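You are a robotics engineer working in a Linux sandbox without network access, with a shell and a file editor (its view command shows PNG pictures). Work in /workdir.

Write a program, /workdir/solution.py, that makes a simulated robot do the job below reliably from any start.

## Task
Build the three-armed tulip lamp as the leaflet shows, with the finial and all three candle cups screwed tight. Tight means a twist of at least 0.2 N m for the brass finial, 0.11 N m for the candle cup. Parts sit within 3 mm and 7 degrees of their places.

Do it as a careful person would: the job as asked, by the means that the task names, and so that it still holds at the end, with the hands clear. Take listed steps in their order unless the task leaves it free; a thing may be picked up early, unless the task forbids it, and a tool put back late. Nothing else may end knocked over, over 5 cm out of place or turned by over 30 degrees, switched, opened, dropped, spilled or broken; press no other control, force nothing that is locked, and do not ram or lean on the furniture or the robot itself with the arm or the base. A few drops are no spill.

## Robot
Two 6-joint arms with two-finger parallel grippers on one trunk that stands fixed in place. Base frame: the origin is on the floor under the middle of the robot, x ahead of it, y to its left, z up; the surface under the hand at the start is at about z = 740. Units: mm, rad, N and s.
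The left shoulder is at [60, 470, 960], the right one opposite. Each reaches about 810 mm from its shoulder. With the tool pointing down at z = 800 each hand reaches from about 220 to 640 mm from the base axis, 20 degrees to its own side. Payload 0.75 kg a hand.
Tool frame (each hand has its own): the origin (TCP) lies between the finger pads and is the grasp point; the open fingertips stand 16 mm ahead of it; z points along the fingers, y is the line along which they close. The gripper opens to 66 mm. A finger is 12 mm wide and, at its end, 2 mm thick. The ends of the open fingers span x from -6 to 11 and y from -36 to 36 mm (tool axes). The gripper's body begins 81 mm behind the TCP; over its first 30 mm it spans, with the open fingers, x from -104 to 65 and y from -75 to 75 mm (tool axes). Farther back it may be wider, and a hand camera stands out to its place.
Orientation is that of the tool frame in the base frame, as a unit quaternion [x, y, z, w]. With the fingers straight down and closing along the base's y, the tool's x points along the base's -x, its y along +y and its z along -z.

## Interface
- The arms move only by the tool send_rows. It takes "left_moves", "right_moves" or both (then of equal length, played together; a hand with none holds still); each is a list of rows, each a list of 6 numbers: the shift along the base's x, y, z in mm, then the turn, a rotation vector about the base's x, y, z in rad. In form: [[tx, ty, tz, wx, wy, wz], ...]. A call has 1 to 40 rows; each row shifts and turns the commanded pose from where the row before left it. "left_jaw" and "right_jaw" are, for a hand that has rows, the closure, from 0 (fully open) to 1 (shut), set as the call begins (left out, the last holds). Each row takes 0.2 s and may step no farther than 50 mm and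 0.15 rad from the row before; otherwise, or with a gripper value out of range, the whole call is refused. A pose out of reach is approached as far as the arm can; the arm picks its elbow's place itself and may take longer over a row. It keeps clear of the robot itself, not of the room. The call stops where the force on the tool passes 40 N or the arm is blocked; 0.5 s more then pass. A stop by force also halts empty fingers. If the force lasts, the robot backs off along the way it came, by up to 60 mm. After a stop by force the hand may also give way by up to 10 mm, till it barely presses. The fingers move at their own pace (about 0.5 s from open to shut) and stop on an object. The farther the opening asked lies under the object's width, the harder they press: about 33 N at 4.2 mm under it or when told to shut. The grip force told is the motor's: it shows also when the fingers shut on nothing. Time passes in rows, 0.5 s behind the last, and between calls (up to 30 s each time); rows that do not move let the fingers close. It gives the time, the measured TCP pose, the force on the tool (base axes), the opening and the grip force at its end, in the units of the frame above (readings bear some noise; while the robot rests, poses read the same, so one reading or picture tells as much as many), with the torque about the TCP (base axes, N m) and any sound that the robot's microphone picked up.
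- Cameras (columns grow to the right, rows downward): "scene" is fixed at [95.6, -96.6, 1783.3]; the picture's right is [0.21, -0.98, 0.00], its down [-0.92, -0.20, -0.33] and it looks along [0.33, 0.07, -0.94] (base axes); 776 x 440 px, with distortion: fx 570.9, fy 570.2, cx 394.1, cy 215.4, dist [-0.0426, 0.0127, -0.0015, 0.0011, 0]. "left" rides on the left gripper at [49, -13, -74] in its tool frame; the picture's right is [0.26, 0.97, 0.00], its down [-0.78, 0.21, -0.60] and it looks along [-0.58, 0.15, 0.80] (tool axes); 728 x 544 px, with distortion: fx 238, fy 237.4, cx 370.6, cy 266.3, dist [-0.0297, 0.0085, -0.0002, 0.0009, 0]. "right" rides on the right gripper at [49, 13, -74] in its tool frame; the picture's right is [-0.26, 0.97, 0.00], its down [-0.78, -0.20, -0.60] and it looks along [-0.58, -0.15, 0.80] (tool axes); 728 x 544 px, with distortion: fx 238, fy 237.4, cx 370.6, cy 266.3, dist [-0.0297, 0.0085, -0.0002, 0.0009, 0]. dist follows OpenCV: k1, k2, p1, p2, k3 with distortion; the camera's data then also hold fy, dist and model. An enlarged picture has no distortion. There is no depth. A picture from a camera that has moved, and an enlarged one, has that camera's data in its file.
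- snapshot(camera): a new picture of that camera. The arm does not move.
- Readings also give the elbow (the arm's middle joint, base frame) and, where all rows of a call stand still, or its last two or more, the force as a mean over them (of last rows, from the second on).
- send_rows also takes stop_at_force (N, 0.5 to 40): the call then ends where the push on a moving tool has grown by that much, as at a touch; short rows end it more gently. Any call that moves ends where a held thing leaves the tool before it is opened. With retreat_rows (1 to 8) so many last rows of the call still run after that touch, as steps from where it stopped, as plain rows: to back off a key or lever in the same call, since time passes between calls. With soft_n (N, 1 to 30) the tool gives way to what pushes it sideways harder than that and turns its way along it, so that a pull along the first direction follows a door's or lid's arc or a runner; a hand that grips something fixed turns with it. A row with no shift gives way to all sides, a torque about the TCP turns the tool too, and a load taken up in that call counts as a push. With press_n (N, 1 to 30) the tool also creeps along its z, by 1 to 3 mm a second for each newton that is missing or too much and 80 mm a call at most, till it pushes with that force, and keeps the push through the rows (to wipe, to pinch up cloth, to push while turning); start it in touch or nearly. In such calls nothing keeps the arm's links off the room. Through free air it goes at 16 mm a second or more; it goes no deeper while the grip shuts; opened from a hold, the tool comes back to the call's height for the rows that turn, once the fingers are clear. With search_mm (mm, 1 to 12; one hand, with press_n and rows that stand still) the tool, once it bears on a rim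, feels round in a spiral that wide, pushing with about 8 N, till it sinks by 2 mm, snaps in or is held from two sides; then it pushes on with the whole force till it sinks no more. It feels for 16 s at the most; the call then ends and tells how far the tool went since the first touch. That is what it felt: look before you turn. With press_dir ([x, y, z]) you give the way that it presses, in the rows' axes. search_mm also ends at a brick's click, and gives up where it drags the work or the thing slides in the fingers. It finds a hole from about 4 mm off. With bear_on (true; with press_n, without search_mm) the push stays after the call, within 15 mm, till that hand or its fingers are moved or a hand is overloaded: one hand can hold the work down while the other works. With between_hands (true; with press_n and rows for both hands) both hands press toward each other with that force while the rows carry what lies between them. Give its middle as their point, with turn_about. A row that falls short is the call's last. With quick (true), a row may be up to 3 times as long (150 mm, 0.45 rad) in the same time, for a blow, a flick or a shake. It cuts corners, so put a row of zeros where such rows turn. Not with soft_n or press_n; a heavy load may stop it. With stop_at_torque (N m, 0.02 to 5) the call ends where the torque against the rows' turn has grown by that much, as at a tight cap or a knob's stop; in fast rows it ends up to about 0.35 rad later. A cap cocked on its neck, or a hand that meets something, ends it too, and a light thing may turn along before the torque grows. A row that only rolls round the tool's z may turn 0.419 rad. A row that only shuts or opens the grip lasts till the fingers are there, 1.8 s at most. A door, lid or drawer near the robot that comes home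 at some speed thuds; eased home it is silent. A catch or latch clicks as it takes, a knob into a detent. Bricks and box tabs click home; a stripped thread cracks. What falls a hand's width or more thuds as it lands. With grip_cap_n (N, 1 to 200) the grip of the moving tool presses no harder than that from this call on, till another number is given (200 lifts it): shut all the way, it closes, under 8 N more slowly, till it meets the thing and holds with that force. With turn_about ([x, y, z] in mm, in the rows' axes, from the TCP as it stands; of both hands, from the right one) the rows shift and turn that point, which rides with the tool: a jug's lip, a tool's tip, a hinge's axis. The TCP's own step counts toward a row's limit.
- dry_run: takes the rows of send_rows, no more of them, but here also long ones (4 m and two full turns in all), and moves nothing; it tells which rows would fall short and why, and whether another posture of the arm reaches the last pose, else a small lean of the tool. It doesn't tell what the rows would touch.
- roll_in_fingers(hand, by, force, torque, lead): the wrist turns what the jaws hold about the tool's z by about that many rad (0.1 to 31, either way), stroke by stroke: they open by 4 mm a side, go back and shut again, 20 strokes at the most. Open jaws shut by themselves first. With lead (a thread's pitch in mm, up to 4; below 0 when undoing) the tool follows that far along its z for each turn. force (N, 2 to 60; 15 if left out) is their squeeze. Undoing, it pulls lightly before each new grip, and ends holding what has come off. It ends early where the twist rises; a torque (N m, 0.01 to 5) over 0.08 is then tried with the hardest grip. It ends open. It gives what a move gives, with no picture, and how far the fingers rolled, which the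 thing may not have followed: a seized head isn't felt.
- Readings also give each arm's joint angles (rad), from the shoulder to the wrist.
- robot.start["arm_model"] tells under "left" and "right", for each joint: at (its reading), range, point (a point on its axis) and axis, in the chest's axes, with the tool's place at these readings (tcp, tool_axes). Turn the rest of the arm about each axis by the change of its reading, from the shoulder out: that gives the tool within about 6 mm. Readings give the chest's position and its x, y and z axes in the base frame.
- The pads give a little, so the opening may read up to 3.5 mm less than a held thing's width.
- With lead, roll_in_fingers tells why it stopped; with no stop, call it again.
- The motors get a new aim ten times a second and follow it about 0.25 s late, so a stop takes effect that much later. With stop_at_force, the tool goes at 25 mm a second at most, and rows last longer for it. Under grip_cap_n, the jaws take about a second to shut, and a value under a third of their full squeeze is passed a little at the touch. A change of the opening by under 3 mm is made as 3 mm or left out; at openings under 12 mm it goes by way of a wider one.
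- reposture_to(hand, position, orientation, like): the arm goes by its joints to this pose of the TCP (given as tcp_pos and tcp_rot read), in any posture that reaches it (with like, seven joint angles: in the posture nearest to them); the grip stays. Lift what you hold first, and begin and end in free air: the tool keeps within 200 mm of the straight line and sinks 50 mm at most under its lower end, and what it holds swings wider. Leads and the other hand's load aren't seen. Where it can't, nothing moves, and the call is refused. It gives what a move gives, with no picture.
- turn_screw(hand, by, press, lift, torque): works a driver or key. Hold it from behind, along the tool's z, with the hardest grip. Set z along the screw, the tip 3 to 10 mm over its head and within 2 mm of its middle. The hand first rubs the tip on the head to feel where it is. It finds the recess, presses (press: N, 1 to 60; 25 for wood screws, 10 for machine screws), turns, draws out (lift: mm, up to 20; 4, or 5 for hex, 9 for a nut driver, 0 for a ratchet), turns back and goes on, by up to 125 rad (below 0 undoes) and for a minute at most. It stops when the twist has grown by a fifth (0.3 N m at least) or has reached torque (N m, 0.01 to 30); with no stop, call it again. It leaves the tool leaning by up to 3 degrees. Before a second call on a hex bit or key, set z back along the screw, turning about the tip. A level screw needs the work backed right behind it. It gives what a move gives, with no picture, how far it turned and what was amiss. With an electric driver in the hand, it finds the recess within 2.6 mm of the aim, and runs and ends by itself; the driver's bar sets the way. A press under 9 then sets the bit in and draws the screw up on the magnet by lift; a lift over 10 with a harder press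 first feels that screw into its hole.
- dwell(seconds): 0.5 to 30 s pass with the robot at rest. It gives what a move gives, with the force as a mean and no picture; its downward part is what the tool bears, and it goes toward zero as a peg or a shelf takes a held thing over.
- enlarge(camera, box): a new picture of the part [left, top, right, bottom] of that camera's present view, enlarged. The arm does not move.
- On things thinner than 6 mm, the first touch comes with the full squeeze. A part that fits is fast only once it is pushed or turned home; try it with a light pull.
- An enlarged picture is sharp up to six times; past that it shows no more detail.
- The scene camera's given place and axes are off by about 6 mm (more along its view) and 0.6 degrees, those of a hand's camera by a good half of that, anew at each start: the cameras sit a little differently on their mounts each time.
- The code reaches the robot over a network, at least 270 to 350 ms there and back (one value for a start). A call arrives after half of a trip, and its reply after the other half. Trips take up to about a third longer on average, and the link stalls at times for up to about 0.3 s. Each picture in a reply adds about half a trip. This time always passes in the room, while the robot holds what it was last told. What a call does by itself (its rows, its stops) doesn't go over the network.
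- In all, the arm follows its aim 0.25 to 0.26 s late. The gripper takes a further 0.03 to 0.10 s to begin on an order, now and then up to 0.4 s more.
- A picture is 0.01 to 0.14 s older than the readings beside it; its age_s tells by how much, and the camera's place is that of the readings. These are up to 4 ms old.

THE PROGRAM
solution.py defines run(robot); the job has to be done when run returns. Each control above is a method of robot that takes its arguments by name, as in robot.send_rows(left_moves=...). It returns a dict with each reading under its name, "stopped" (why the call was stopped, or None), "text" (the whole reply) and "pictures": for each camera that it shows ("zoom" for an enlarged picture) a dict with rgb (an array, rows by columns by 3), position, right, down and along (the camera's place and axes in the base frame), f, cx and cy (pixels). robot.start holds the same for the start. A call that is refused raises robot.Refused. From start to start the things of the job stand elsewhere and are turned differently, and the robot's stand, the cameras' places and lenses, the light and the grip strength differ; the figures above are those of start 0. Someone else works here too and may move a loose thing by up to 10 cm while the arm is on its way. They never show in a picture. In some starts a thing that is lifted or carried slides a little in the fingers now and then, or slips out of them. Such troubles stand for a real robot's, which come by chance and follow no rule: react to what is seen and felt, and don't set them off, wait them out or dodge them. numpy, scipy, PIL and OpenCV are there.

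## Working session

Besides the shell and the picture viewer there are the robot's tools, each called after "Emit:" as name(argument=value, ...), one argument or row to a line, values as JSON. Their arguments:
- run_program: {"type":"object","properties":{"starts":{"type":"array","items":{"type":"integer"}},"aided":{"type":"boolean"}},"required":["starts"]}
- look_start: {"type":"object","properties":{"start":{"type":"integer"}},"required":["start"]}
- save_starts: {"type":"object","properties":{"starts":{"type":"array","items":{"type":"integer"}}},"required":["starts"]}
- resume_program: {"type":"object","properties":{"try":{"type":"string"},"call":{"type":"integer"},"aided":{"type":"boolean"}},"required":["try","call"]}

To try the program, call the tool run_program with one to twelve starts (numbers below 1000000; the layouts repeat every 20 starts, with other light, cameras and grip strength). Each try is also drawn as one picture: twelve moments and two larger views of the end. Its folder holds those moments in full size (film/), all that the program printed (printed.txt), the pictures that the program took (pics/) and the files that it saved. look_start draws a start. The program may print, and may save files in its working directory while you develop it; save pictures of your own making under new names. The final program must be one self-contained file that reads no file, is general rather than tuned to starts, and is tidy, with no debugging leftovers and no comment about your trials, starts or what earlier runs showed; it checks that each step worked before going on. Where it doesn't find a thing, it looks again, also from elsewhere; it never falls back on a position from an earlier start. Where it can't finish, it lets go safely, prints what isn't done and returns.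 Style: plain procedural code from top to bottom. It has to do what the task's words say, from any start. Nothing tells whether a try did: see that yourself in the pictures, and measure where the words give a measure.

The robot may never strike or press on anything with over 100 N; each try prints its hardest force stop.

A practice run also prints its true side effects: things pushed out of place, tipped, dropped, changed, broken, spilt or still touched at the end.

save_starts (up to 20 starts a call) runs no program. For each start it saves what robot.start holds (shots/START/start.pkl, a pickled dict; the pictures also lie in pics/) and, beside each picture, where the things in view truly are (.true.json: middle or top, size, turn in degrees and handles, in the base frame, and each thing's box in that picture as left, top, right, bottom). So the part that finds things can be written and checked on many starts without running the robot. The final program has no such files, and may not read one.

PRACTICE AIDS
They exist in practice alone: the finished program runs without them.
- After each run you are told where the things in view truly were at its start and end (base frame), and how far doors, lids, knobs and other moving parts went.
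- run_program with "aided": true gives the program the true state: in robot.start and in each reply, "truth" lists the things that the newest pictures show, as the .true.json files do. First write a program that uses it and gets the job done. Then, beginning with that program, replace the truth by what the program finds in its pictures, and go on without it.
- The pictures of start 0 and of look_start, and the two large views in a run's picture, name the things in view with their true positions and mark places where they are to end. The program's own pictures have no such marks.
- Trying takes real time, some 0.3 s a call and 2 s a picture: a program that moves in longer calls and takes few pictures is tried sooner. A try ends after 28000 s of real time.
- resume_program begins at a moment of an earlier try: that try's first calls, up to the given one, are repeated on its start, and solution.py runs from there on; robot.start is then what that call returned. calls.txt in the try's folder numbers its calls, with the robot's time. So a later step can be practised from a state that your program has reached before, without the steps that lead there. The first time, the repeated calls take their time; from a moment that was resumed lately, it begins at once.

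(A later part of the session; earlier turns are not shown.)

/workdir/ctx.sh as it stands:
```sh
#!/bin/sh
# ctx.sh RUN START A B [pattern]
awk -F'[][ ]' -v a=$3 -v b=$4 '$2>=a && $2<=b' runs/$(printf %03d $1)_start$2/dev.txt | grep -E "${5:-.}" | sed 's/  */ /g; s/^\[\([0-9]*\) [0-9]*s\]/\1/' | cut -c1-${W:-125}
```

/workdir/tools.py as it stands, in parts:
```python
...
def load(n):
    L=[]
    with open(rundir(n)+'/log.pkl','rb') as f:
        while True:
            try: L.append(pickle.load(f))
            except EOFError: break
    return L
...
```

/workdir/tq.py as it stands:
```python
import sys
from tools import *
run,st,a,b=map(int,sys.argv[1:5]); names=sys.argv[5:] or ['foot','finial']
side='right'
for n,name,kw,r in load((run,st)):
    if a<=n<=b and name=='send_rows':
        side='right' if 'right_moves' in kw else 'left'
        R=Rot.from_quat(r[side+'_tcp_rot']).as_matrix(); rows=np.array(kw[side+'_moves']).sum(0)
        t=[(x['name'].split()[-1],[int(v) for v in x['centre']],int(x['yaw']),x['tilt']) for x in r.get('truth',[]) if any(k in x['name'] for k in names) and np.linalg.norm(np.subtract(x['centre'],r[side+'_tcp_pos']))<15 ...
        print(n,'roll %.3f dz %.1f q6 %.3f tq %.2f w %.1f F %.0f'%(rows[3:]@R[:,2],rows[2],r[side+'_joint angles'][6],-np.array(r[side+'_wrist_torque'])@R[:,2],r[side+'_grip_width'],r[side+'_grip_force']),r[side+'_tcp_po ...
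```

```bash
cd /workdir && python3 tq.py 21 1 255 277 hub foot | cut -c1-150; echo; for s in 2 4 5 6 7 8 10 11 12; do python3 - <<E
from tools import *
o=[];last=None
for n,name,kw,r in load((21,$s)):
    t={x['name'].split()[-1]:x for x in r.get('truth',[])}
    if 'hub' in t and t['hub']['centre'][2]==844:
        v=t['hub']['yaw']
        if last is None or abs(v-last)>2.5: o.append((n,int(v))); last=v
print($s,o)
E
done
```

```text
255 roll -0.000 dz -4.1 q6 -2.695 tq 0.02 w 24.1 F 10 [264.1, -28.6, 901.4] ('foot', [260, -29, 806], -97, 0) ('hub', [265, -27, 844], -73, 0)
256 roll 5.393 dz 0.0 q6 2.691 tq 0.00 w 24.1 F 10 [264.1, -28.6, 900.5] ('foot', [260, -29, 806], -97, 0) ('hub', [265, -27, 844], -73, 0)
257 roll 0.000 dz 0.0 q6 2.704 tq 0.01 w 36.0 F 0 [264.5, -28.8, 900.5] ('foot', [260, -29, 806], -97, 0) ('hub', [265, -27, 844], -73, 0)
258 roll 0.007 dz 23.1 q6 2.704 tq -0.01 w 36.0 F 0 [264.0, -28.8, 907.9] ('foot', [260, -29, 806], -97, 0) ('hub', [265, -27, 844], -73, 0)
259 roll -5.398 dz 0.0 q6 -2.697 tq -0.04 w 36.0 F 0 [264.9, -27.4, 911.7] ('foot', [260, -29, 806], -97, 0) ('hub', [265, -27, 844], -73, 0)
261 roll 0.004 dz -27.2 q6 -2.697 tq -0.03 w 36.0 F 0 [263.0, -30.1, 904.8] ('foot', [260, -29, 806], -97, 0) ('hub', [265, -27, 844], -73, 0)
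262 roll -0.002 dz -0.8 q6 -2.697 tq -0.00 w 36.0 F 0 [263.5, -28.8, 900.5] ('foot', [260, -29, 806], -97, 0) ('hub', [265, -27, 844], -73, 0)
263 roll -0.001 dz 7.7 q6 -2.697 tq 0.01 w 36.0 F 0 [263.5, -28.6, 900.5] ('foot', [260, -29, 806], -97, 0) ('hub', [265, -27, 844], -73, 0)
264 roll 0.000 dz 0.0 q6 -2.697 tq 0.01 w 24.1 F 10 [263.7, -28.9, 900.5] ('foot', [259, -29, 806], -97, 0) ('hub', [265, -27, 844], -73, 0)
265 roll -0.000 dz -4.0 q6 -2.697 tq -0.00 w 24.1 F 10 [263.8, -28.8, 900.5] ('foot', [260, -29, 806], -97, 0) ('hub', [265, -27, 844], -73, 0)
266 roll 5.394 dz 0.0 q6 2.697 tq 0.06 w 24.1 F 10 [264.1, -29.1, 899.8] ('foot', [259, -29, 806], -98, 0) ('hub', [263, -25, 844], -39, 0)
267 roll 0.000 dz 0.0 q6 2.700 tq 0.01 w 36.0 F 0 [263.1, -29.0, 899.9] ('foot', [259, -29, 806], -98, 0) ('hub', [263, -25, 844], -39, 0)
268 roll 0.003 dz 23.3 q6 2.700 tq -0.02 w 36.0 F 0 [263.4, -29.2, 906.4] ('foot', [259, -29, 806], -98, 0) ('hub', [263, -25, 844], -39, 0)
269 roll -5.392 dz 0.0 q6 -2.698 tq 0.02 w 36.0 F 0 [263.4, -28.1, 910.5] ('foot', [259, -29, 806], -98, 0) ('hub', [263, -25, 844], -39, 0)
271 roll 0.003 dz -27.7 q6 -2.695 tq -0.00 w 36.0 F 0 [262.8, -29.3, 903.7] ('foot', [259, -29, 806], -98, 0) ('hub', [263, -25, 844], -39, 0)
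272 roll -0.001 dz -5.1 q6 -2.697 tq 0.03 w 36.0 F 0 [263.7, -29.3, 898.4] ('foot', [259, -29, 806], -98, 0) ('hub', [263, -25, 844], -39, 0)
273 roll 0.001 dz 11.6 q6 -2.697 tq -0.03 w 36.0 F 0 [263.6, -29.5, 898.2] ('foot', [259, -29, 806], -98, 0) ('hub', [263, -25, 844], -39, 0)
274 roll 0.000 dz 0.0 q6 -2.697 tq 0.02 w 24.1 F 10 [263.5, -29.4, 898.3] ('foot', [259, -29, 806], -98, 0) ('hub', [263, -25, 844], -39, 0)
275 roll 0.000 dz -4.1 q6 -2.697 tq -0.02 w 24.1 F 9 [263.5, -29.3, 898.3] ('foot', [259, -29, 806], -98, 0) ('hub', [263, -25, 844], -39, 0)
276 roll 5.394 dz 0.0 q6 2.697 tq 0.07 w 24.1 F 10 [263.8, -29.4, 897.6] ('foot', [259, -29, 806], -98, 0) ('hub', [263, -25, 844], -39, 0)
277 roll 0.000 dz 0.0 q6 2.700 tq 0.08 w 36.0 F 0 [263.0, -29.0, 897.4] ('foot', [259, -29, 806], -98, 0) ('hub', [263, -25, 844], -39, 0)

2 [(245, 45), (379, 42)]
4 [(218, -75), (371, -78), (385, -81)]
5 [(208, -75), (352, -72), (362, -75), (894, -78)]
6 [(226, 3), (1299, 10)]
7 [(177, -76), (335, -79)]
8 [(200, -76), (319, -79), (331, -82)]
10 [(203, 163), (348, 160), (863, 157)]
11 [(196, -76), (349, -79), (1017, -82)]
12 [(221, -76), (382, -79)]
```

```bash
cd /workdir && echo S6; ./ctx.sh 21 6 1262 1400 "TROUBLE|TRUTH.*shade|REPLY|REACH|check_grip" | cut -c1-105; ./ctx.sh 21 6 1400 1536 "TROUBLE|REPLY|REACH|BUILT"; echo S12;  ./ctx.sh 21 12 1100 1135 "TROUBLE|TRUTH|REPLY|REACH|check_grip"| cut -c1-105
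```

```text
S6
1263 TRUTH tulip shade (355 -117 1042) yaw -57.0 tilt 1
1264 TRUTH tulip shade (354 -117 1033) yaw -57.0 tilt 1
1265 TRUTH tulip shade (355 -117 1024) yaw -57.0 tilt 1
1266 TRUTH tulip shade (353 -118 1017) yaw -57.0 tilt 1
1267 TRUTH tulip shade (353 -118 1031) yaw -57.0 tilt 1
1268 TRUTH tulip shade (354 -118 1027) yaw -57.0 tilt 1
1270 TRUTH tulip shade (355 -118 1020) yaw -58.0 tilt 0
1271 TRUTH tulip shade (354 -118 1037) yaw -58.0 tilt 1
1272 TRUTH tulip shade (354 -116 1032) yaw -57.0 tilt 1
1273 TRUTH tulip shade (355 -117 1028) yaw -58.0 tilt 1
1274 TRUTH tulip shade (354 -116 1023) yaw -58.0 tilt 1
1275 TRUTH tulip shade (354 -117 1039) yaw -58.0 tilt 1
1276 TRUTH tulip shade (354 -117 1032) yaw -58.0 tilt 1
1277 TRUTH tulip shade (354 -117 1025) yaw -58.0 tilt 1
1279 TRUTH tulip shade (354 -118 1018) yaw -57.0 tilt 0
1280 TRUTH tulip shade (354 -117 1012) yaw -58.0 tilt 1
1281 TRUTH tulip shade (355 -117 1007) yaw -57.0 tilt 0
1282 TRUTH tulip shade (354 -118 1001) yaw -57.0 tilt 0
1283 TRUTH tulip shade (355 -117 995) yaw -57.0 tilt 0
1284 TRUTH tulip shade (354 -118 989) yaw -57.0 tilt 1
1285 TRUTH tulip shade (355 -118 984) yaw -58.0 tilt 1
1286 TRUTH tulip shade (355 -117 979) yaw -58.0 tilt 1
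1287 TRUTH tulip shade (355 -117 974) yaw -58.0 tilt 0
1288 TRUTH tulip shade (355 -117 970) yaw -57.0 tilt 0
1289 TRUTH tulip shade (354 -118 960) yaw -58.0 tilt 1
1291 TRUTH tulip shade (355 -117 951) yaw -58.0 tilt 1
1292 TRUTH tulip shade (355 -118 948) yaw -58.0 tilt 1
1293 TRUTH tulip shade (353 -118 940) yaw -58.0 tilt 1
1294 TRUTH tulip shade (355 -117 937) yaw -58.0 tilt 1
1294 TROUBLE the shade is not where it should be in the fingers
1299 TRUTH tulip shade (255 26 937) yaw -6.0 tilt 1
1299 TRUTH tulip shade (364 -101 937) yaw -46.0 tilt 1
1365 TRUTH tulip shade (578 -553 791) yaw -69.0 tilt 3
1367 TRUTH tulip shade (580 -554 791) yaw -69.0 tilt 6
1368 TRUTH tulip shade (578 -551 790) yaw -69.0 tilt 1
1369 TRUTH tulip shade (578 -553 791) yaw -69.0 tilt 5
1372 TRUTH tulip shade (579 -548 790) yaw -69.0 tilt 0
1373 TRUTH tulip shade (579 -552 791) yaw -69.0 tilt 4
1374 TRUTH tulip shade (580 -555 792) yaw -69.0 tilt 8
1375 TRUTH tulip shade (579 -547 790) yaw -69.0 tilt 0
1379 TROUBLE the right hand does not get to [ 585. -543. 839.]
1477 REACHED shade 1 62.9 (-0.60 0.17 63.23)(-1 15 -2357)
1491 REACHED shade 1 63.5 (-0.31 1.03 63.76)(7 19 -2358)
1505 REACHED shade 1 63.5 (0.04 0.49 63.36)(1 13 -2355)
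1520 REACHED shade 1 59.1 (-0.14 -1.07 62.16)(-22 -17 -2346)
1534 REACHED shade 1 63.5 (0.80 1.09 63.33)(2 16 -2360)
1535 TROUBLE the shade does not go into its place
S12
1110 fit#599 1110 candle check_grip z2.7 sh0.31 n163 su1.9 (0.05 1.28 0.05)(27 2 -11)
1110 fit#600 1110 candle check_grip z2.7 sh0.30 n164 su0.9 (0.10 1.34 0.05)(28 2 4)
1111 fit#601 1111 candle check_grip z1.8 sh0.32 n164 su1.5 (-0.03 1.14 0.04)(24 2 -8)
1111 fit#602 1111 candle check_grip z1.8 sh0.41 n145 su3.4 (26.94 2.15 -7.16)(34 -726 19)
1112 TRUTH short candle (480 119 790) yaw -90.0 tilt 2
1113 TRUTH short candle (479 119 800) yaw -90.0 tilt 1
1114 TRUTH short candle (479 119 813) yaw -90.0 tilt 1
1115 fit#603 1115 candle check_grip z3.4 sh0.30 n223 su0.9 (-0.49 -0.27 -0.92)(-6 2 2)
1115 fit#604 1115 candle check_grip z3.4 sh0.36 n231 su2.3 (-13.72 -0.20 5.10)(-7 229 -9)
1115 TROUBLE the candle is held so that it cannot be put in its place
1117 TRUTH short candle (379 122 824) yaw -31.0 tilt 28
1118 fit#605 1118 candle check_grip z3.2 sh0.35 n231 su0.5 (-0.34 -0.20 1.19)(-2 1 -0)
1118 fit#606 1118 candle check_grip z3.2 sh0.36 n232 su0.6 (-0.61 -0.20 2.23)(-2 20 1)
1119 TRUTH short candle (378 119 811) yaw -31.0 tilt 29
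1120 TRUTH short candle (378 121 805) yaw -31.0 tilt 28
1121 TRUTH short candle (378 121 801) yaw -31.0 tilt 29
1122 TRUTH short candle (378 120 796) yaw -31.0 tilt 29
1123 TRUTH short candle (380 120 792) yaw -30.0 tilt 28
1124 TRUTH short candle (379 120 786) yaw -30.0 tilt 28
1125 TRUTH short candle (379 120 781) yaw -30.0 tilt 28
1127 TRUTH short candle (391 142 750) yaw -27.0 tilt 90
1131 TROUBLE the candle does not stand where it was put
```

```bash
cd /workdir && wc -l src/*.py && cat src/a_geom.py src/b_shapes.py src/d_parts.py
```

```text
   105 src/a_geom.py
   161 src/b_shapes.py
   101 src/base0.py
   188 src/c_fit.py
   157 src/c_fit_old.py
   104 src/d_parts.py
   232 src/e_arm.py
    22 src/exp1.py
    14 src/exp2.py
    25 src/exp3.py
    23 src/exp4.py
    68 src/exp5.py
    58 src/exp6.py
    12 src/exp7.py
   287 src/f_see.py
   187 src/g_plan.py
   544 src/h_job.py
    21 src/logwrap.py
    24 src/resume_state.py
    47 src/x1.py
    52 src/x2.py
    22 src/x3.py
   105 src/z_dev.py
  2559 total
import cv2
import numpy as np
from scipy import ndimage
from scipy.interpolate import CubicSpline
from scipy.spatial import ConvexHull
from scipy.spatial.transform import Rotation

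UP = np.array([0.0, 0.0, 1.0])
TABLE = 740.0
TABLE_COLOUR = np.array([104.0, 130.0, 112.0])
deg = np.radians


# ---------------------------------------------------------------- poses

def turn(v):
    """Rotation matrix of a rotation vector."""
    return cv2.Rodrigues(np.asarray(v, float))[0]


def rotvec(R):
    return Rotation.from_matrix(R[:3, :3]).as_rotvec()


def pose(p=(0, 0, 0), R=np.eye(3)):
    T = np.eye(4)
    T[:3, :3], T[:3, 3] = R, p
    return T


def upright(x, y, z, yaw=0.0):
    return pose((x, y, z), turn((0, 0, yaw)))


def inv(T):
    return pose(-T[:3, :3].T @ T[:3, 3], T[:3, :3].T)


def carry(T, X):
    return np.asarray(X, float) @ T[:3, :3].T + T[:3, 3]


def unit(v):
    return v / np.maximum(np.linalg.norm(v, axis=-1, keepdims=True), 1e-9)


def wrap(a, period=2 * np.pi):
    return (a + period / 2) % period - period / 2


def yaw_of(T):
    return np.arctan2(T[1, 0], T[0, 0])


def lean_of(T):
    return np.arccos(np.clip(T[2, 2], -1, 1))


def swing(a, b):
    """The shortest rotation that takes direction a to direction b."""
    axis = np.cross(a, b)
    return turn(unit(axis) * np.arctan2(np.linalg.norm(axis), a @ b))


def nudged(T, step):
    """T shifted by step[:3] and turned by step[3:], both in its own axes."""
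    return T @ pose(step[:3], turn(step[3:]))


def difference(A, B):
    """The step that nudges A into B."""
    D = inv(A) @ B
    return np.r_[D[:3, 3], rotvec(D)]



def both(R):
    """A rotation acting on steps (shift and turn)."""
    return np.kron(np.eye(2), R[:3, :3])


def lever(a, b):
    """Takes a small step of a rigid body, given at its point a, to its point b."""
    M = np.eye(6)
    M[:3, 3:] = np.cross(np.eye(3), b - a).T
    return M


def moved(T, step):
    """T shifted by step[:3] and turned by step[3:], both in the outer axes."""
    return pose(T[:3, 3] + step[:3], turn(step[3:]) @ T[:3, :3])


def step_between(A, B):
    """The step that moves A into B."""
    return np.r_[B[:3, 3] - A[:3, 3], rotvec(B[:3, :3] @ A[:3, :3].T)]


def raised(T, height):
    return pose(T[:3, 3] + height * UP, T[:3, :3])


def pointing_down(yaw, tilt=0.0):
    """The tool's axes with the camera looking toward the azimuth yaw and the fingers leaning that way by tilt."""
    return turn((0, 0, yaw)) @ turn((0, -tilt, 0)) @ np.diag([-1.0, 1.0, -1.0])

# ---------------------------------------------------------------- shapes
# A shape holds sharp edges (point, direction), pairs of neighbouring surface points
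# with their normals (the outline passes between them) and solids that hide things.

def shape(edges=(), skins=(), solids=()):
    pairs = []
    for X, N in skins:
        grid = np.concatenate([X, N], -1)
        pairs.append(np.concatenate([grid[1:], grid[:-1]], -1).reshape(-1, 12))
        pairs.append(np.concatenate([grid[:, 1:], grid[:, :-1]], -1).reshape(-1, 12))
    return dict(edges=np.vstack([np.zeros((0, 6)), *edges]),
                pairs=np.vstack([np.zeros((0, 12)), *pairs]), solids=list(solids))


def joined(*pieces):
    """One shape out of (shape, pose) pieces."""
    edges, pairs, solids = [], [], []
    for s, T in pieces:
        for rows, out in ((s['edges'], edges), (s['pairs'], pairs)):
            v = rows.reshape(-1, 2, 3) @ T[:3, :3].T
            v[:, 0] += T[:3, 3]
            out.append(v.reshape(rows.shape))
        solids += [(T @ S, lo, hi, depth) for S, lo, hi, depth in s['solids']]
    return dict(edges=np.vstack(edges), pairs=np.vstack(pairs), solids=solids)


def line(a, b, gap=1.2):
    a, b = np.array(a, float), np.array(b, float)
    n = max(1, int(np.linalg.norm(b - a) / gap))
    X = a + (b - a) * ((np.arange(n) + 0.5) / n)[:, None]
    return np.c_[X, np.tile(unit(b - a), (n, 1))]


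def ring(r, z, gap=1.2):
    a = np.linspace(0, 2 * np.pi, int(np.clip(2 * np.pi * r / gap, 16, 160)), endpoint=False)
    return np.c_[r * np.cos(a), r * np.sin(a), z + 0 * a, -np.sin(a), np.cos(a), 0 * a]


def depth_map(mask, corner, cell):
    """A function that tells how deep points (a, b) lie within a drawn figure."""
    depth = (ndimage.distance_transform_edt(mask) * cell - cell / 2).astype(np.float32)

    def depth_at(a, b):
        i = np.clip(np.rint((b - corner[1]) / cell).astype(int), 0, depth.shape[0] - 1)
        j = np.clip(np.rint((a - corner[0]) / cell).astype(int), 0, depth.shape[1] - 1)
        return depth[i, j]
    return depth_at


def lathe(profile, rings=(), gap=1.2):
    """A turned solid. The (r, z) profile runs counterclockwise; rings lists its crisp corners."""
    P = np.array(profile, float)
    along = np.diff(P, axis=0)
    normal = unit(np.c_[along[:, 1], -along[:, 0]])
    rows = []
    for i, n in enumerate(normal):
        count = max(1, int(np.linalg.norm(along[i]) / gap))
        rows += [np.r_[P[i] + along[i] * (k + 0.5) / count, n] for k in range(count)]
        if i + 1 < len(normal) and i + 1 not in rings and n[0] * normal[i + 1, 1] > n[1] * normal[i + 1, 0]:
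            rows += [np.r_[P[i + 1], n], np.r_[P[i + 1], normal[i + 1]]]
        else:
            rows.append(np.full(4, np.nan))
    r, z, nr, nz = np.array(rows).T[:, :, None]
    a = np.linspace(0, 2 * np.pi, 73)
    skin = (np.stack([r * np.cos(a), r * np.sin(a), z + 0 * a], -1),
            np.stack([nr * np.cos(a), nr * np.sin(a), nz + 0 * a], -1))
    cell, (r1, z1), z0 = 0.125, P.max(0), P[:, 1].min()
    corner = np.array([-2.0, z0 - 1])
    mask = np.zeros((int((z1 - z0 + 2) / cell), int((r1 + 3) / cell)), np.uint8)
    figure = np.where(P == [0, np.inf], -2, P)
    cv2.fillPoly(mask, [np.rint((figure - corner) / cell).astype(np.int32)], 1)
    depth_at = depth_map(mask, corner, cell)
    solid = (pose(), (-r1, -r1, z0), (r1, r1, z1), lambda X: depth_at(np.hypot(X[..., 0], X[..., 1]), X[..., 2]))
    return shape([ring(*P[i], gap) for i in rings], [skin], [solid])


def rectangle(lo, hi, z, inset=0.0):
    """The four sides of a level rectangle, short of its corners by inset."""
    (x0, y0), (x1, y1) = lo[:2], hi[:2]
    return [line((x0 + inset, y, z), (x1 - inset, y, z)) for y in (y0, y1)] + \
           [line((x, y0 + inset, z), (x, y1 - inset, z)) for x in (x0, x1)]


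def block(lo, hi, radius):
    """A box with rounded edges."""
    lo, hi = np.array(lo, float), np.array(hi, float)
    middle, half = (lo + hi) / 2, (hi - lo) / 2 - radius
    skins = []
    for i in range(3):
        j, k = (i + 1) % 3, (i + 2) % 3
        for a0 in np.arange(4) * np.pi / 2:
            a = a0 + np.linspace(0, np.pi / 2, 5)
            t = np.linspace(-half[i], half[i], max(2, int(2 * half[i] / 1.2)))
            X, N = np.zeros((2, len(t), 5, 3))
            N[..., j], N[..., k] = np.cos(a), np.sin(a)
            X[..., i] = t[:, None]
            X[..., j], X[..., k] = np.sign(np.cos(a[2])) * half[j], np.sign(np.sin(a[2])) * half[k]
            skins.append((middle + X + radius * N, N))

    def depth(X):
        return radius - np.linalg.norm(np.maximum(abs(X - middle) - half, 0), axis=-1)
    return shape(skins=skins, solids=[(pose(), lo, hi, depth)])


def tube(path, radius):
    """A round tube along a path of (x, z) points."""
    P = np.array(path, float)
    along = unit(np.gradient(P, axis=0))
    a = np.linspace(0, 2 * np.pi, 25)
    N = np.stack([-along[:, 1:] * np.cos(a), np.sin(a) + 0 * along[:, 1:], along[:, :1] * np.cos(a)], -1)
    X = np.c_[P[:, 0], 0 * P[:, 0], P[:, 1]][:, None] + radius * N
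    cell, corner, far = 0.125, P.min(0) - radius - 1, P.max(0) + radius + 1
    mask = np.ones(((far - corner) / cell).astype(int)[::-1], np.uint8)
    cv2.polylines(mask, [np.rint((P - corner) / cell).astype(np.int32)], False, 0)
    away = depth_map(mask, corner, cell)
    solid = (pose(), (corner[0], -radius, corner[1]), (far[0], radius, far[1]),
             lambda X: radius - np.hypot(away(X[..., 0], X[..., 2]), X[..., 1]))
    return shape(skins=[(X, N)], solids=[solid])


def hull(points):
    """A convex solid that only hides things."""
    points = np.array(points, float)
    planes = np.unique(ConvexHull(points).equations.round(5), axis=0)
    return shape(solids=[(pose(), points.min(0), points.max(0), lambda X: -(X @ planes[:, :3].T + planes[:, 3]).max(-1))])


def blocked(X, way, solids, start, end, sink):
    """Which of the lines from X along way, between start and end, sink that deep into a solid."""
    out = np.zeros(len(X), bool)
    for S, lo, hi, depth in solids:
        P, W = (X - S[:3, 3]) @ S[:3, :3], way @ S[:3, :3] + 1e-9
        t0, t1 = (np.array(lo) - P) / W, (np.array(hi) - P) / W
        near, far = np.maximum(np.minimum(t0, t1).max(1), start), np.minimum(np.maximum(t0, t1).min(1), end)
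        test = np.flatnonzero((far > near) & ~out)
        if len(test):
            length = (far - near)[test, None]
            t = near[test, None] + length * np.linspace(0, 1, int(np.clip(length.max(), 4, 70))) ** 1.4
            out[test] = depth(P[test, None] + t[..., None] * W[test, None]).max(1) > sink
    return out


def outline(model, eye, others=()):
    """The visible edge points of a shape, the direction across the edge at each,
    and whether the shape ends there in that direction."""
    A, B = model['pairs'][:, :6], model['pairs'][:, 6:]
    a, b = (np.einsum('ij,ij->i', P[:, 3:], eye - P[:, :3]) for P in (A, B))
    k = np.flatnonzero(a * b < 0)
    rim = A[k] + (B[k] - A[k]) * (a[k] / (a[k] - b[k]))[:, None]
    rim = rim[np.unique(np.rint(rim[:, :3] / 0.7), axis=0, return_index=True)[1]]
    edges = model['edges']
    across = np.cross(edges[:, 3:], unit(eye - edges[:, :3]))
    clear = np.linalg.norm(across, axis=1) > 0.25
    X = np.vstack([rim[:, :3], edges[clear, :3]])
    N = unit(np.vstack([rim[:, 3:], across[clear]]))
    way = unit(eye - X)
    seen = ~blocked(X, way, list(others) + model['solids'], 0.3, np.linalg.norm(eye - X, axis=1), 0.22)
    X, N, way = X[seen], N[seen], way[seen]
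    ahead, behind = (blocked(X + side * N, way, model['solids'], -150, 4, 0) for side in (0.8, -0.8))
    return X, np.where((ahead & ~behind)[:, None], -N, N), ahead != behind


# ---------------------------------------------------------------- the lamp's parts and the gripper

def corners(lo, hi):
    return np.array([(x, y, z) for x in (lo[0], hi[0]) for y in (lo[1], hi[1]) for z in (lo[2], hi[2])], float)


def foot_shape():
    body = lathe([(0, 0), (68, 0), (68, 4), (66, 7), (48, 12.6), (15, 25.5), (9.2, 36), (15, 45.5), (9, 53.7), (14, 58.5),
                  (14, 60), (4, 60), (4, 119), (3.88, 119.5), (3.88, 130), (3.05, 130.5), (3.05, 132), (0, 132)],
                 rings=(1, 10, 16), gap=1.5)
    return joined((body, pose()), (shape([ring(65, 7.2, 2), ring(66.3, 7.2, 2)]), pose()))


def bead_shape():
    half = [(4.5, 1.5), (6, 0), (12, 0), (14.5, 3), (17, 6), (18.4, 9), (18.95, 12)]
    return lathe(half + [(19, 14)] + [(r, 28 - z) for r, z in half[::-1]] + half[:1], rings=(0, 1, 2, 12, 13, 14))


def hub_shape():
    lo, hi = (13.7, -6.75, 0), (34.4, 6.75, 20)
    socket = joined((block(lo, hi, 0.45), pose()), (hull(corners((9, -5, 0), (13.7, 5, 19.5))), pose()),
                    (shape(rectangle((16.7, -3.3), (31.4, 3.3), 20, 0.8) + rectangle(lo, hi, 19.7, 1.2)), pose()))
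    body = lathe([(4.4, 0), (11, 0), (11, 32), (4.4, 32), (4.4, 0)], rings=(1, 2, 3))
    return joined((body, pose()), *[(socket, upright(0, 0, 0, deg(a))) for a in (0, 120, 240)])


def arm_shape():
    """The origin lies where the tenon meets the head; x points to the stud."""
    knots = np.array([(0.1, 10.7), (1.8, 14), (6.5, 22.5), (13, 25.3), (24.8, 21.4), (30.2, 10), (33, -1), (38.4, -9.8),
                      (51, -13), (67.7, -9.7), (70.9, 1), (70.8, 13)])
    length = np.r_[0, np.cumsum(np.linalg.norm(np.diff(knots, axis=0), axis=1))]
    curve = tube(CubicSpline(length, knots)(np.arange(0, length[-1], 1.2)), 4.7)
    collar = lathe([(0, 14.2), (6, 14.2), (9, 17), (9, 21), (2.9, 21), (2.9, 31.8), (1.95, 33), (0, 33)], rings=(2, 3, 6))
    return joined((block((-6.2, -2, -19), (6.2, 2, 0), 1.2), pose()), (block((-9.8, -5.4, 0), (9.8, 5.4, 11.7), 2.6), pose()),
                  (curve, pose()), (collar, pose((71, 0, 0))))


def shade_pieces():
    wall = [(0, 0), (17.5, 0), (17.5, 20), (19.8, 27), (24.3, 35), (27.4, 43), (27.5, 52), (25.8, 62), (24.8, 72), (25, 82), (26.6, 91)]
    glass = dict(lathe(wall, rings=(1,), gap=1.6), solids=lathe(wall + [(29.5, 99), (0, 99)])['solids'])
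    return [(glass, 'glass'), (shape([ring(28.7, 99.2), ring(27.75, 49.6, 3), ring(27.35, 55.5, 3)]), 'gilt')]


def part(pieces, count, side, grips, pad, width, squeeze, entry, push=5.0, period=0.0, thread=0.0, tight=0.0):
    """grips are the points of the part that can be held, each with the sideways leans that it allows, and pad is
    the point of the tool that holds it. entry is the height over its seat at which the part first meets the lamp,
    thread that at which its thread catches, push how far the soft arm may be led past it to press it in, tight the
    twist that it needs, and period the angle after which it looks the same (0 for a round part)."""
    cloud = np.vstack([np.vstack([s['pairs'][:, :3], s['edges'][:, :3]]) for s, _ in pieces])
    cloud = cloud[np.isfinite(cloud).all(1)]
    cloud = cloud[np.unique(np.rint(cloud / 4), axis=0, return_index=True)[1]]
    middle = (cloud.min(0) + cloud.max(0)) / 2 * ((1, 0, 1) if period > np.pi else (0, 0, 1))
    return dict(items=[(s, material, pose()) for s, material in pieces], material=pieces[0][1], cloud=cloud, middle=middle,
                radius=np.linalg.norm((cloud - middle)[:, :2], axis=1).max(), count=count, side=side,
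                grips=[(np.array(point, float), deg(cant)) for *point, cant in grips], pad=np.array(pad, float), width=width,
                squeeze=squeeze, entry=entry, push=push, period=period, thread=thread, tight=tight)


FINIAL = dict(lathe([(0, 0), (9, 0), (9, 13), (6, 17), (11.9, 22.3), (11.9, 33.5), (2.05, 48), (0, 48)], rings=(1, 2, 6)), rough=0.4)
PAN = lathe([(3.4, 0), (16, 0), (27, 4), (27, 12), (24, 12), (24, 5.6), (13, 3), (3.4, 3), (3.4, 0)], rings=(1, 2, 3, 4, 5, 7))
CUP = lathe([(0, 0), (11, 0), (8.5, 9), (19, 13), (19, 16), (14, 16), (14, 36), (13, 38), (11.9, 38), (10.7, 37), (10.7, 16), (0, 16)],
            rings=(1, 3, 4, 5, 7, 8))
CANDLE = lathe([(0, 0), (8.5, 0), (10, 2), (10, 67.8), (8, 70), (0, 70)], rings=(3, 4))
ARM_GRIPS = [(3, 0, 7, 0)] + [(13, 0, 25, cant) for cant in (0, 10, -10, 20, -20)]
PARTS = {
    'foot': part([(foot_shape(), 'brass')], 1, 'right', [(0, 0, 74, 0)], (3, 0, 8), 8, 200, 0),
    'bead': part([(bead_shape(), 'turquoise')], 1, 'right', [(0, 0, 14, 0)], (3, 0, 8), 38, 25, 72),
    'hub': part([(hub_shape(), 'brass')], 1, 'right', [(26, 0, 12, 0)], (3.5, 0, 7), 13.5, 200, 44, 10, deg(120)),
    'finial': part([(FINIAL, 'brass')], 1, 'right', [(0, 0, 28, 0)], (0, 0, 7), 24, 25, 12, thread=7, tight=0.2),
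    'arm': part([(arm_shape(), 'brass')], 3, 'left', ARM_GRIPS, (3.5, 0, 11.5), 10.5, 200, 19, 18, deg(360)),
    'pan': part([(PAN, 'copper')], 3, 'left', [(0, 0, 8.5, 0)], (3.5, 0, 11), 54, 20, 12),
    'cup': part([(CUP, 'brass')], 3, 'right', [(0, 0, 28, 0)], (0, 0, 7), 28, 25, 9, thread=3, tight=0.11),
    'candle': part([(CANDLE, 'wax')], 3, 'left', [(0, 0, 50, 0)], (3, 0, 5), 20, 15, 22, 8),
    'shade': part(shade_pieces(), 3, 'right', [(0, 0, 99, 0)], (3, 0, 0), 59, 15, 77),
}
# The wooden racks, in the frame of a part that stands in them, and that frame's height.
RACKS = {'arm': (776.0, [corners((-11, -8, -26), (11, 8, -0.5)), corners((-15, -28, -36), (15, 28, -26))]),
         'candle': (745.0, [corners((-17, -17, -5), (17, 17, 17))])}
GRIPPER_BODY = [corners((-35, -75, -130), (35, 75, -81)), corners((-104, -32, -140), (65, 32, -81)),
                corners((35, -28, -95), (66, 28, -66)), corners((-40, -40, -230), (40, 40, -130))]


def finger_corners(width):
    """For each finger the corners of its tip, its waist and its root."""
    tip = [(-1.4, -0.1, 16), (8.85, -0.1, 16), (8.85, 0.8, 16), (-1.4, 0.8, 16)]
    waist = [(-15.5, 3.67, -25), (17, 3.67, -25), (17, 18.5, -25), (-15.5, 18.5, -25)]
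    root = [(x, y, z) for x, z in ((-23, -52), (26, -52), (-16, -72), (20, -72)) for y in (6, 28)]
    return [[(np.array(P) + (0, width / 2, 0)) * (1, side, 1) for P in (tip, waist, root)] for side in (1, -1)]


def finger_items(width, T=np.eye(4)):
    items = []
    for tip, waist, root in finger_corners(width):
        edges = [line(tip[0], waist[0]), line(tip[2], waist[2]), line(tip[0], tip[1], 0.5)]
        items.append((shape(edges, solids=hull(np.r_[tip, waist])['solids'] + hull(np.r_[waist, root])['solids']), 'black', T))
    return items


def gripper_hulls(width):
    """The convex pieces of the gripper: corners and face planes."""
    pieces = GRIPPER_BODY + [P for tip, waist, root in finger_corners(width) for P in (np.r_[tip, waist], np.r_[waist, root])]
    return [(P, np.unique(ConvexHull(P).equations.round(4), axis=0)) for P in pieces]
```

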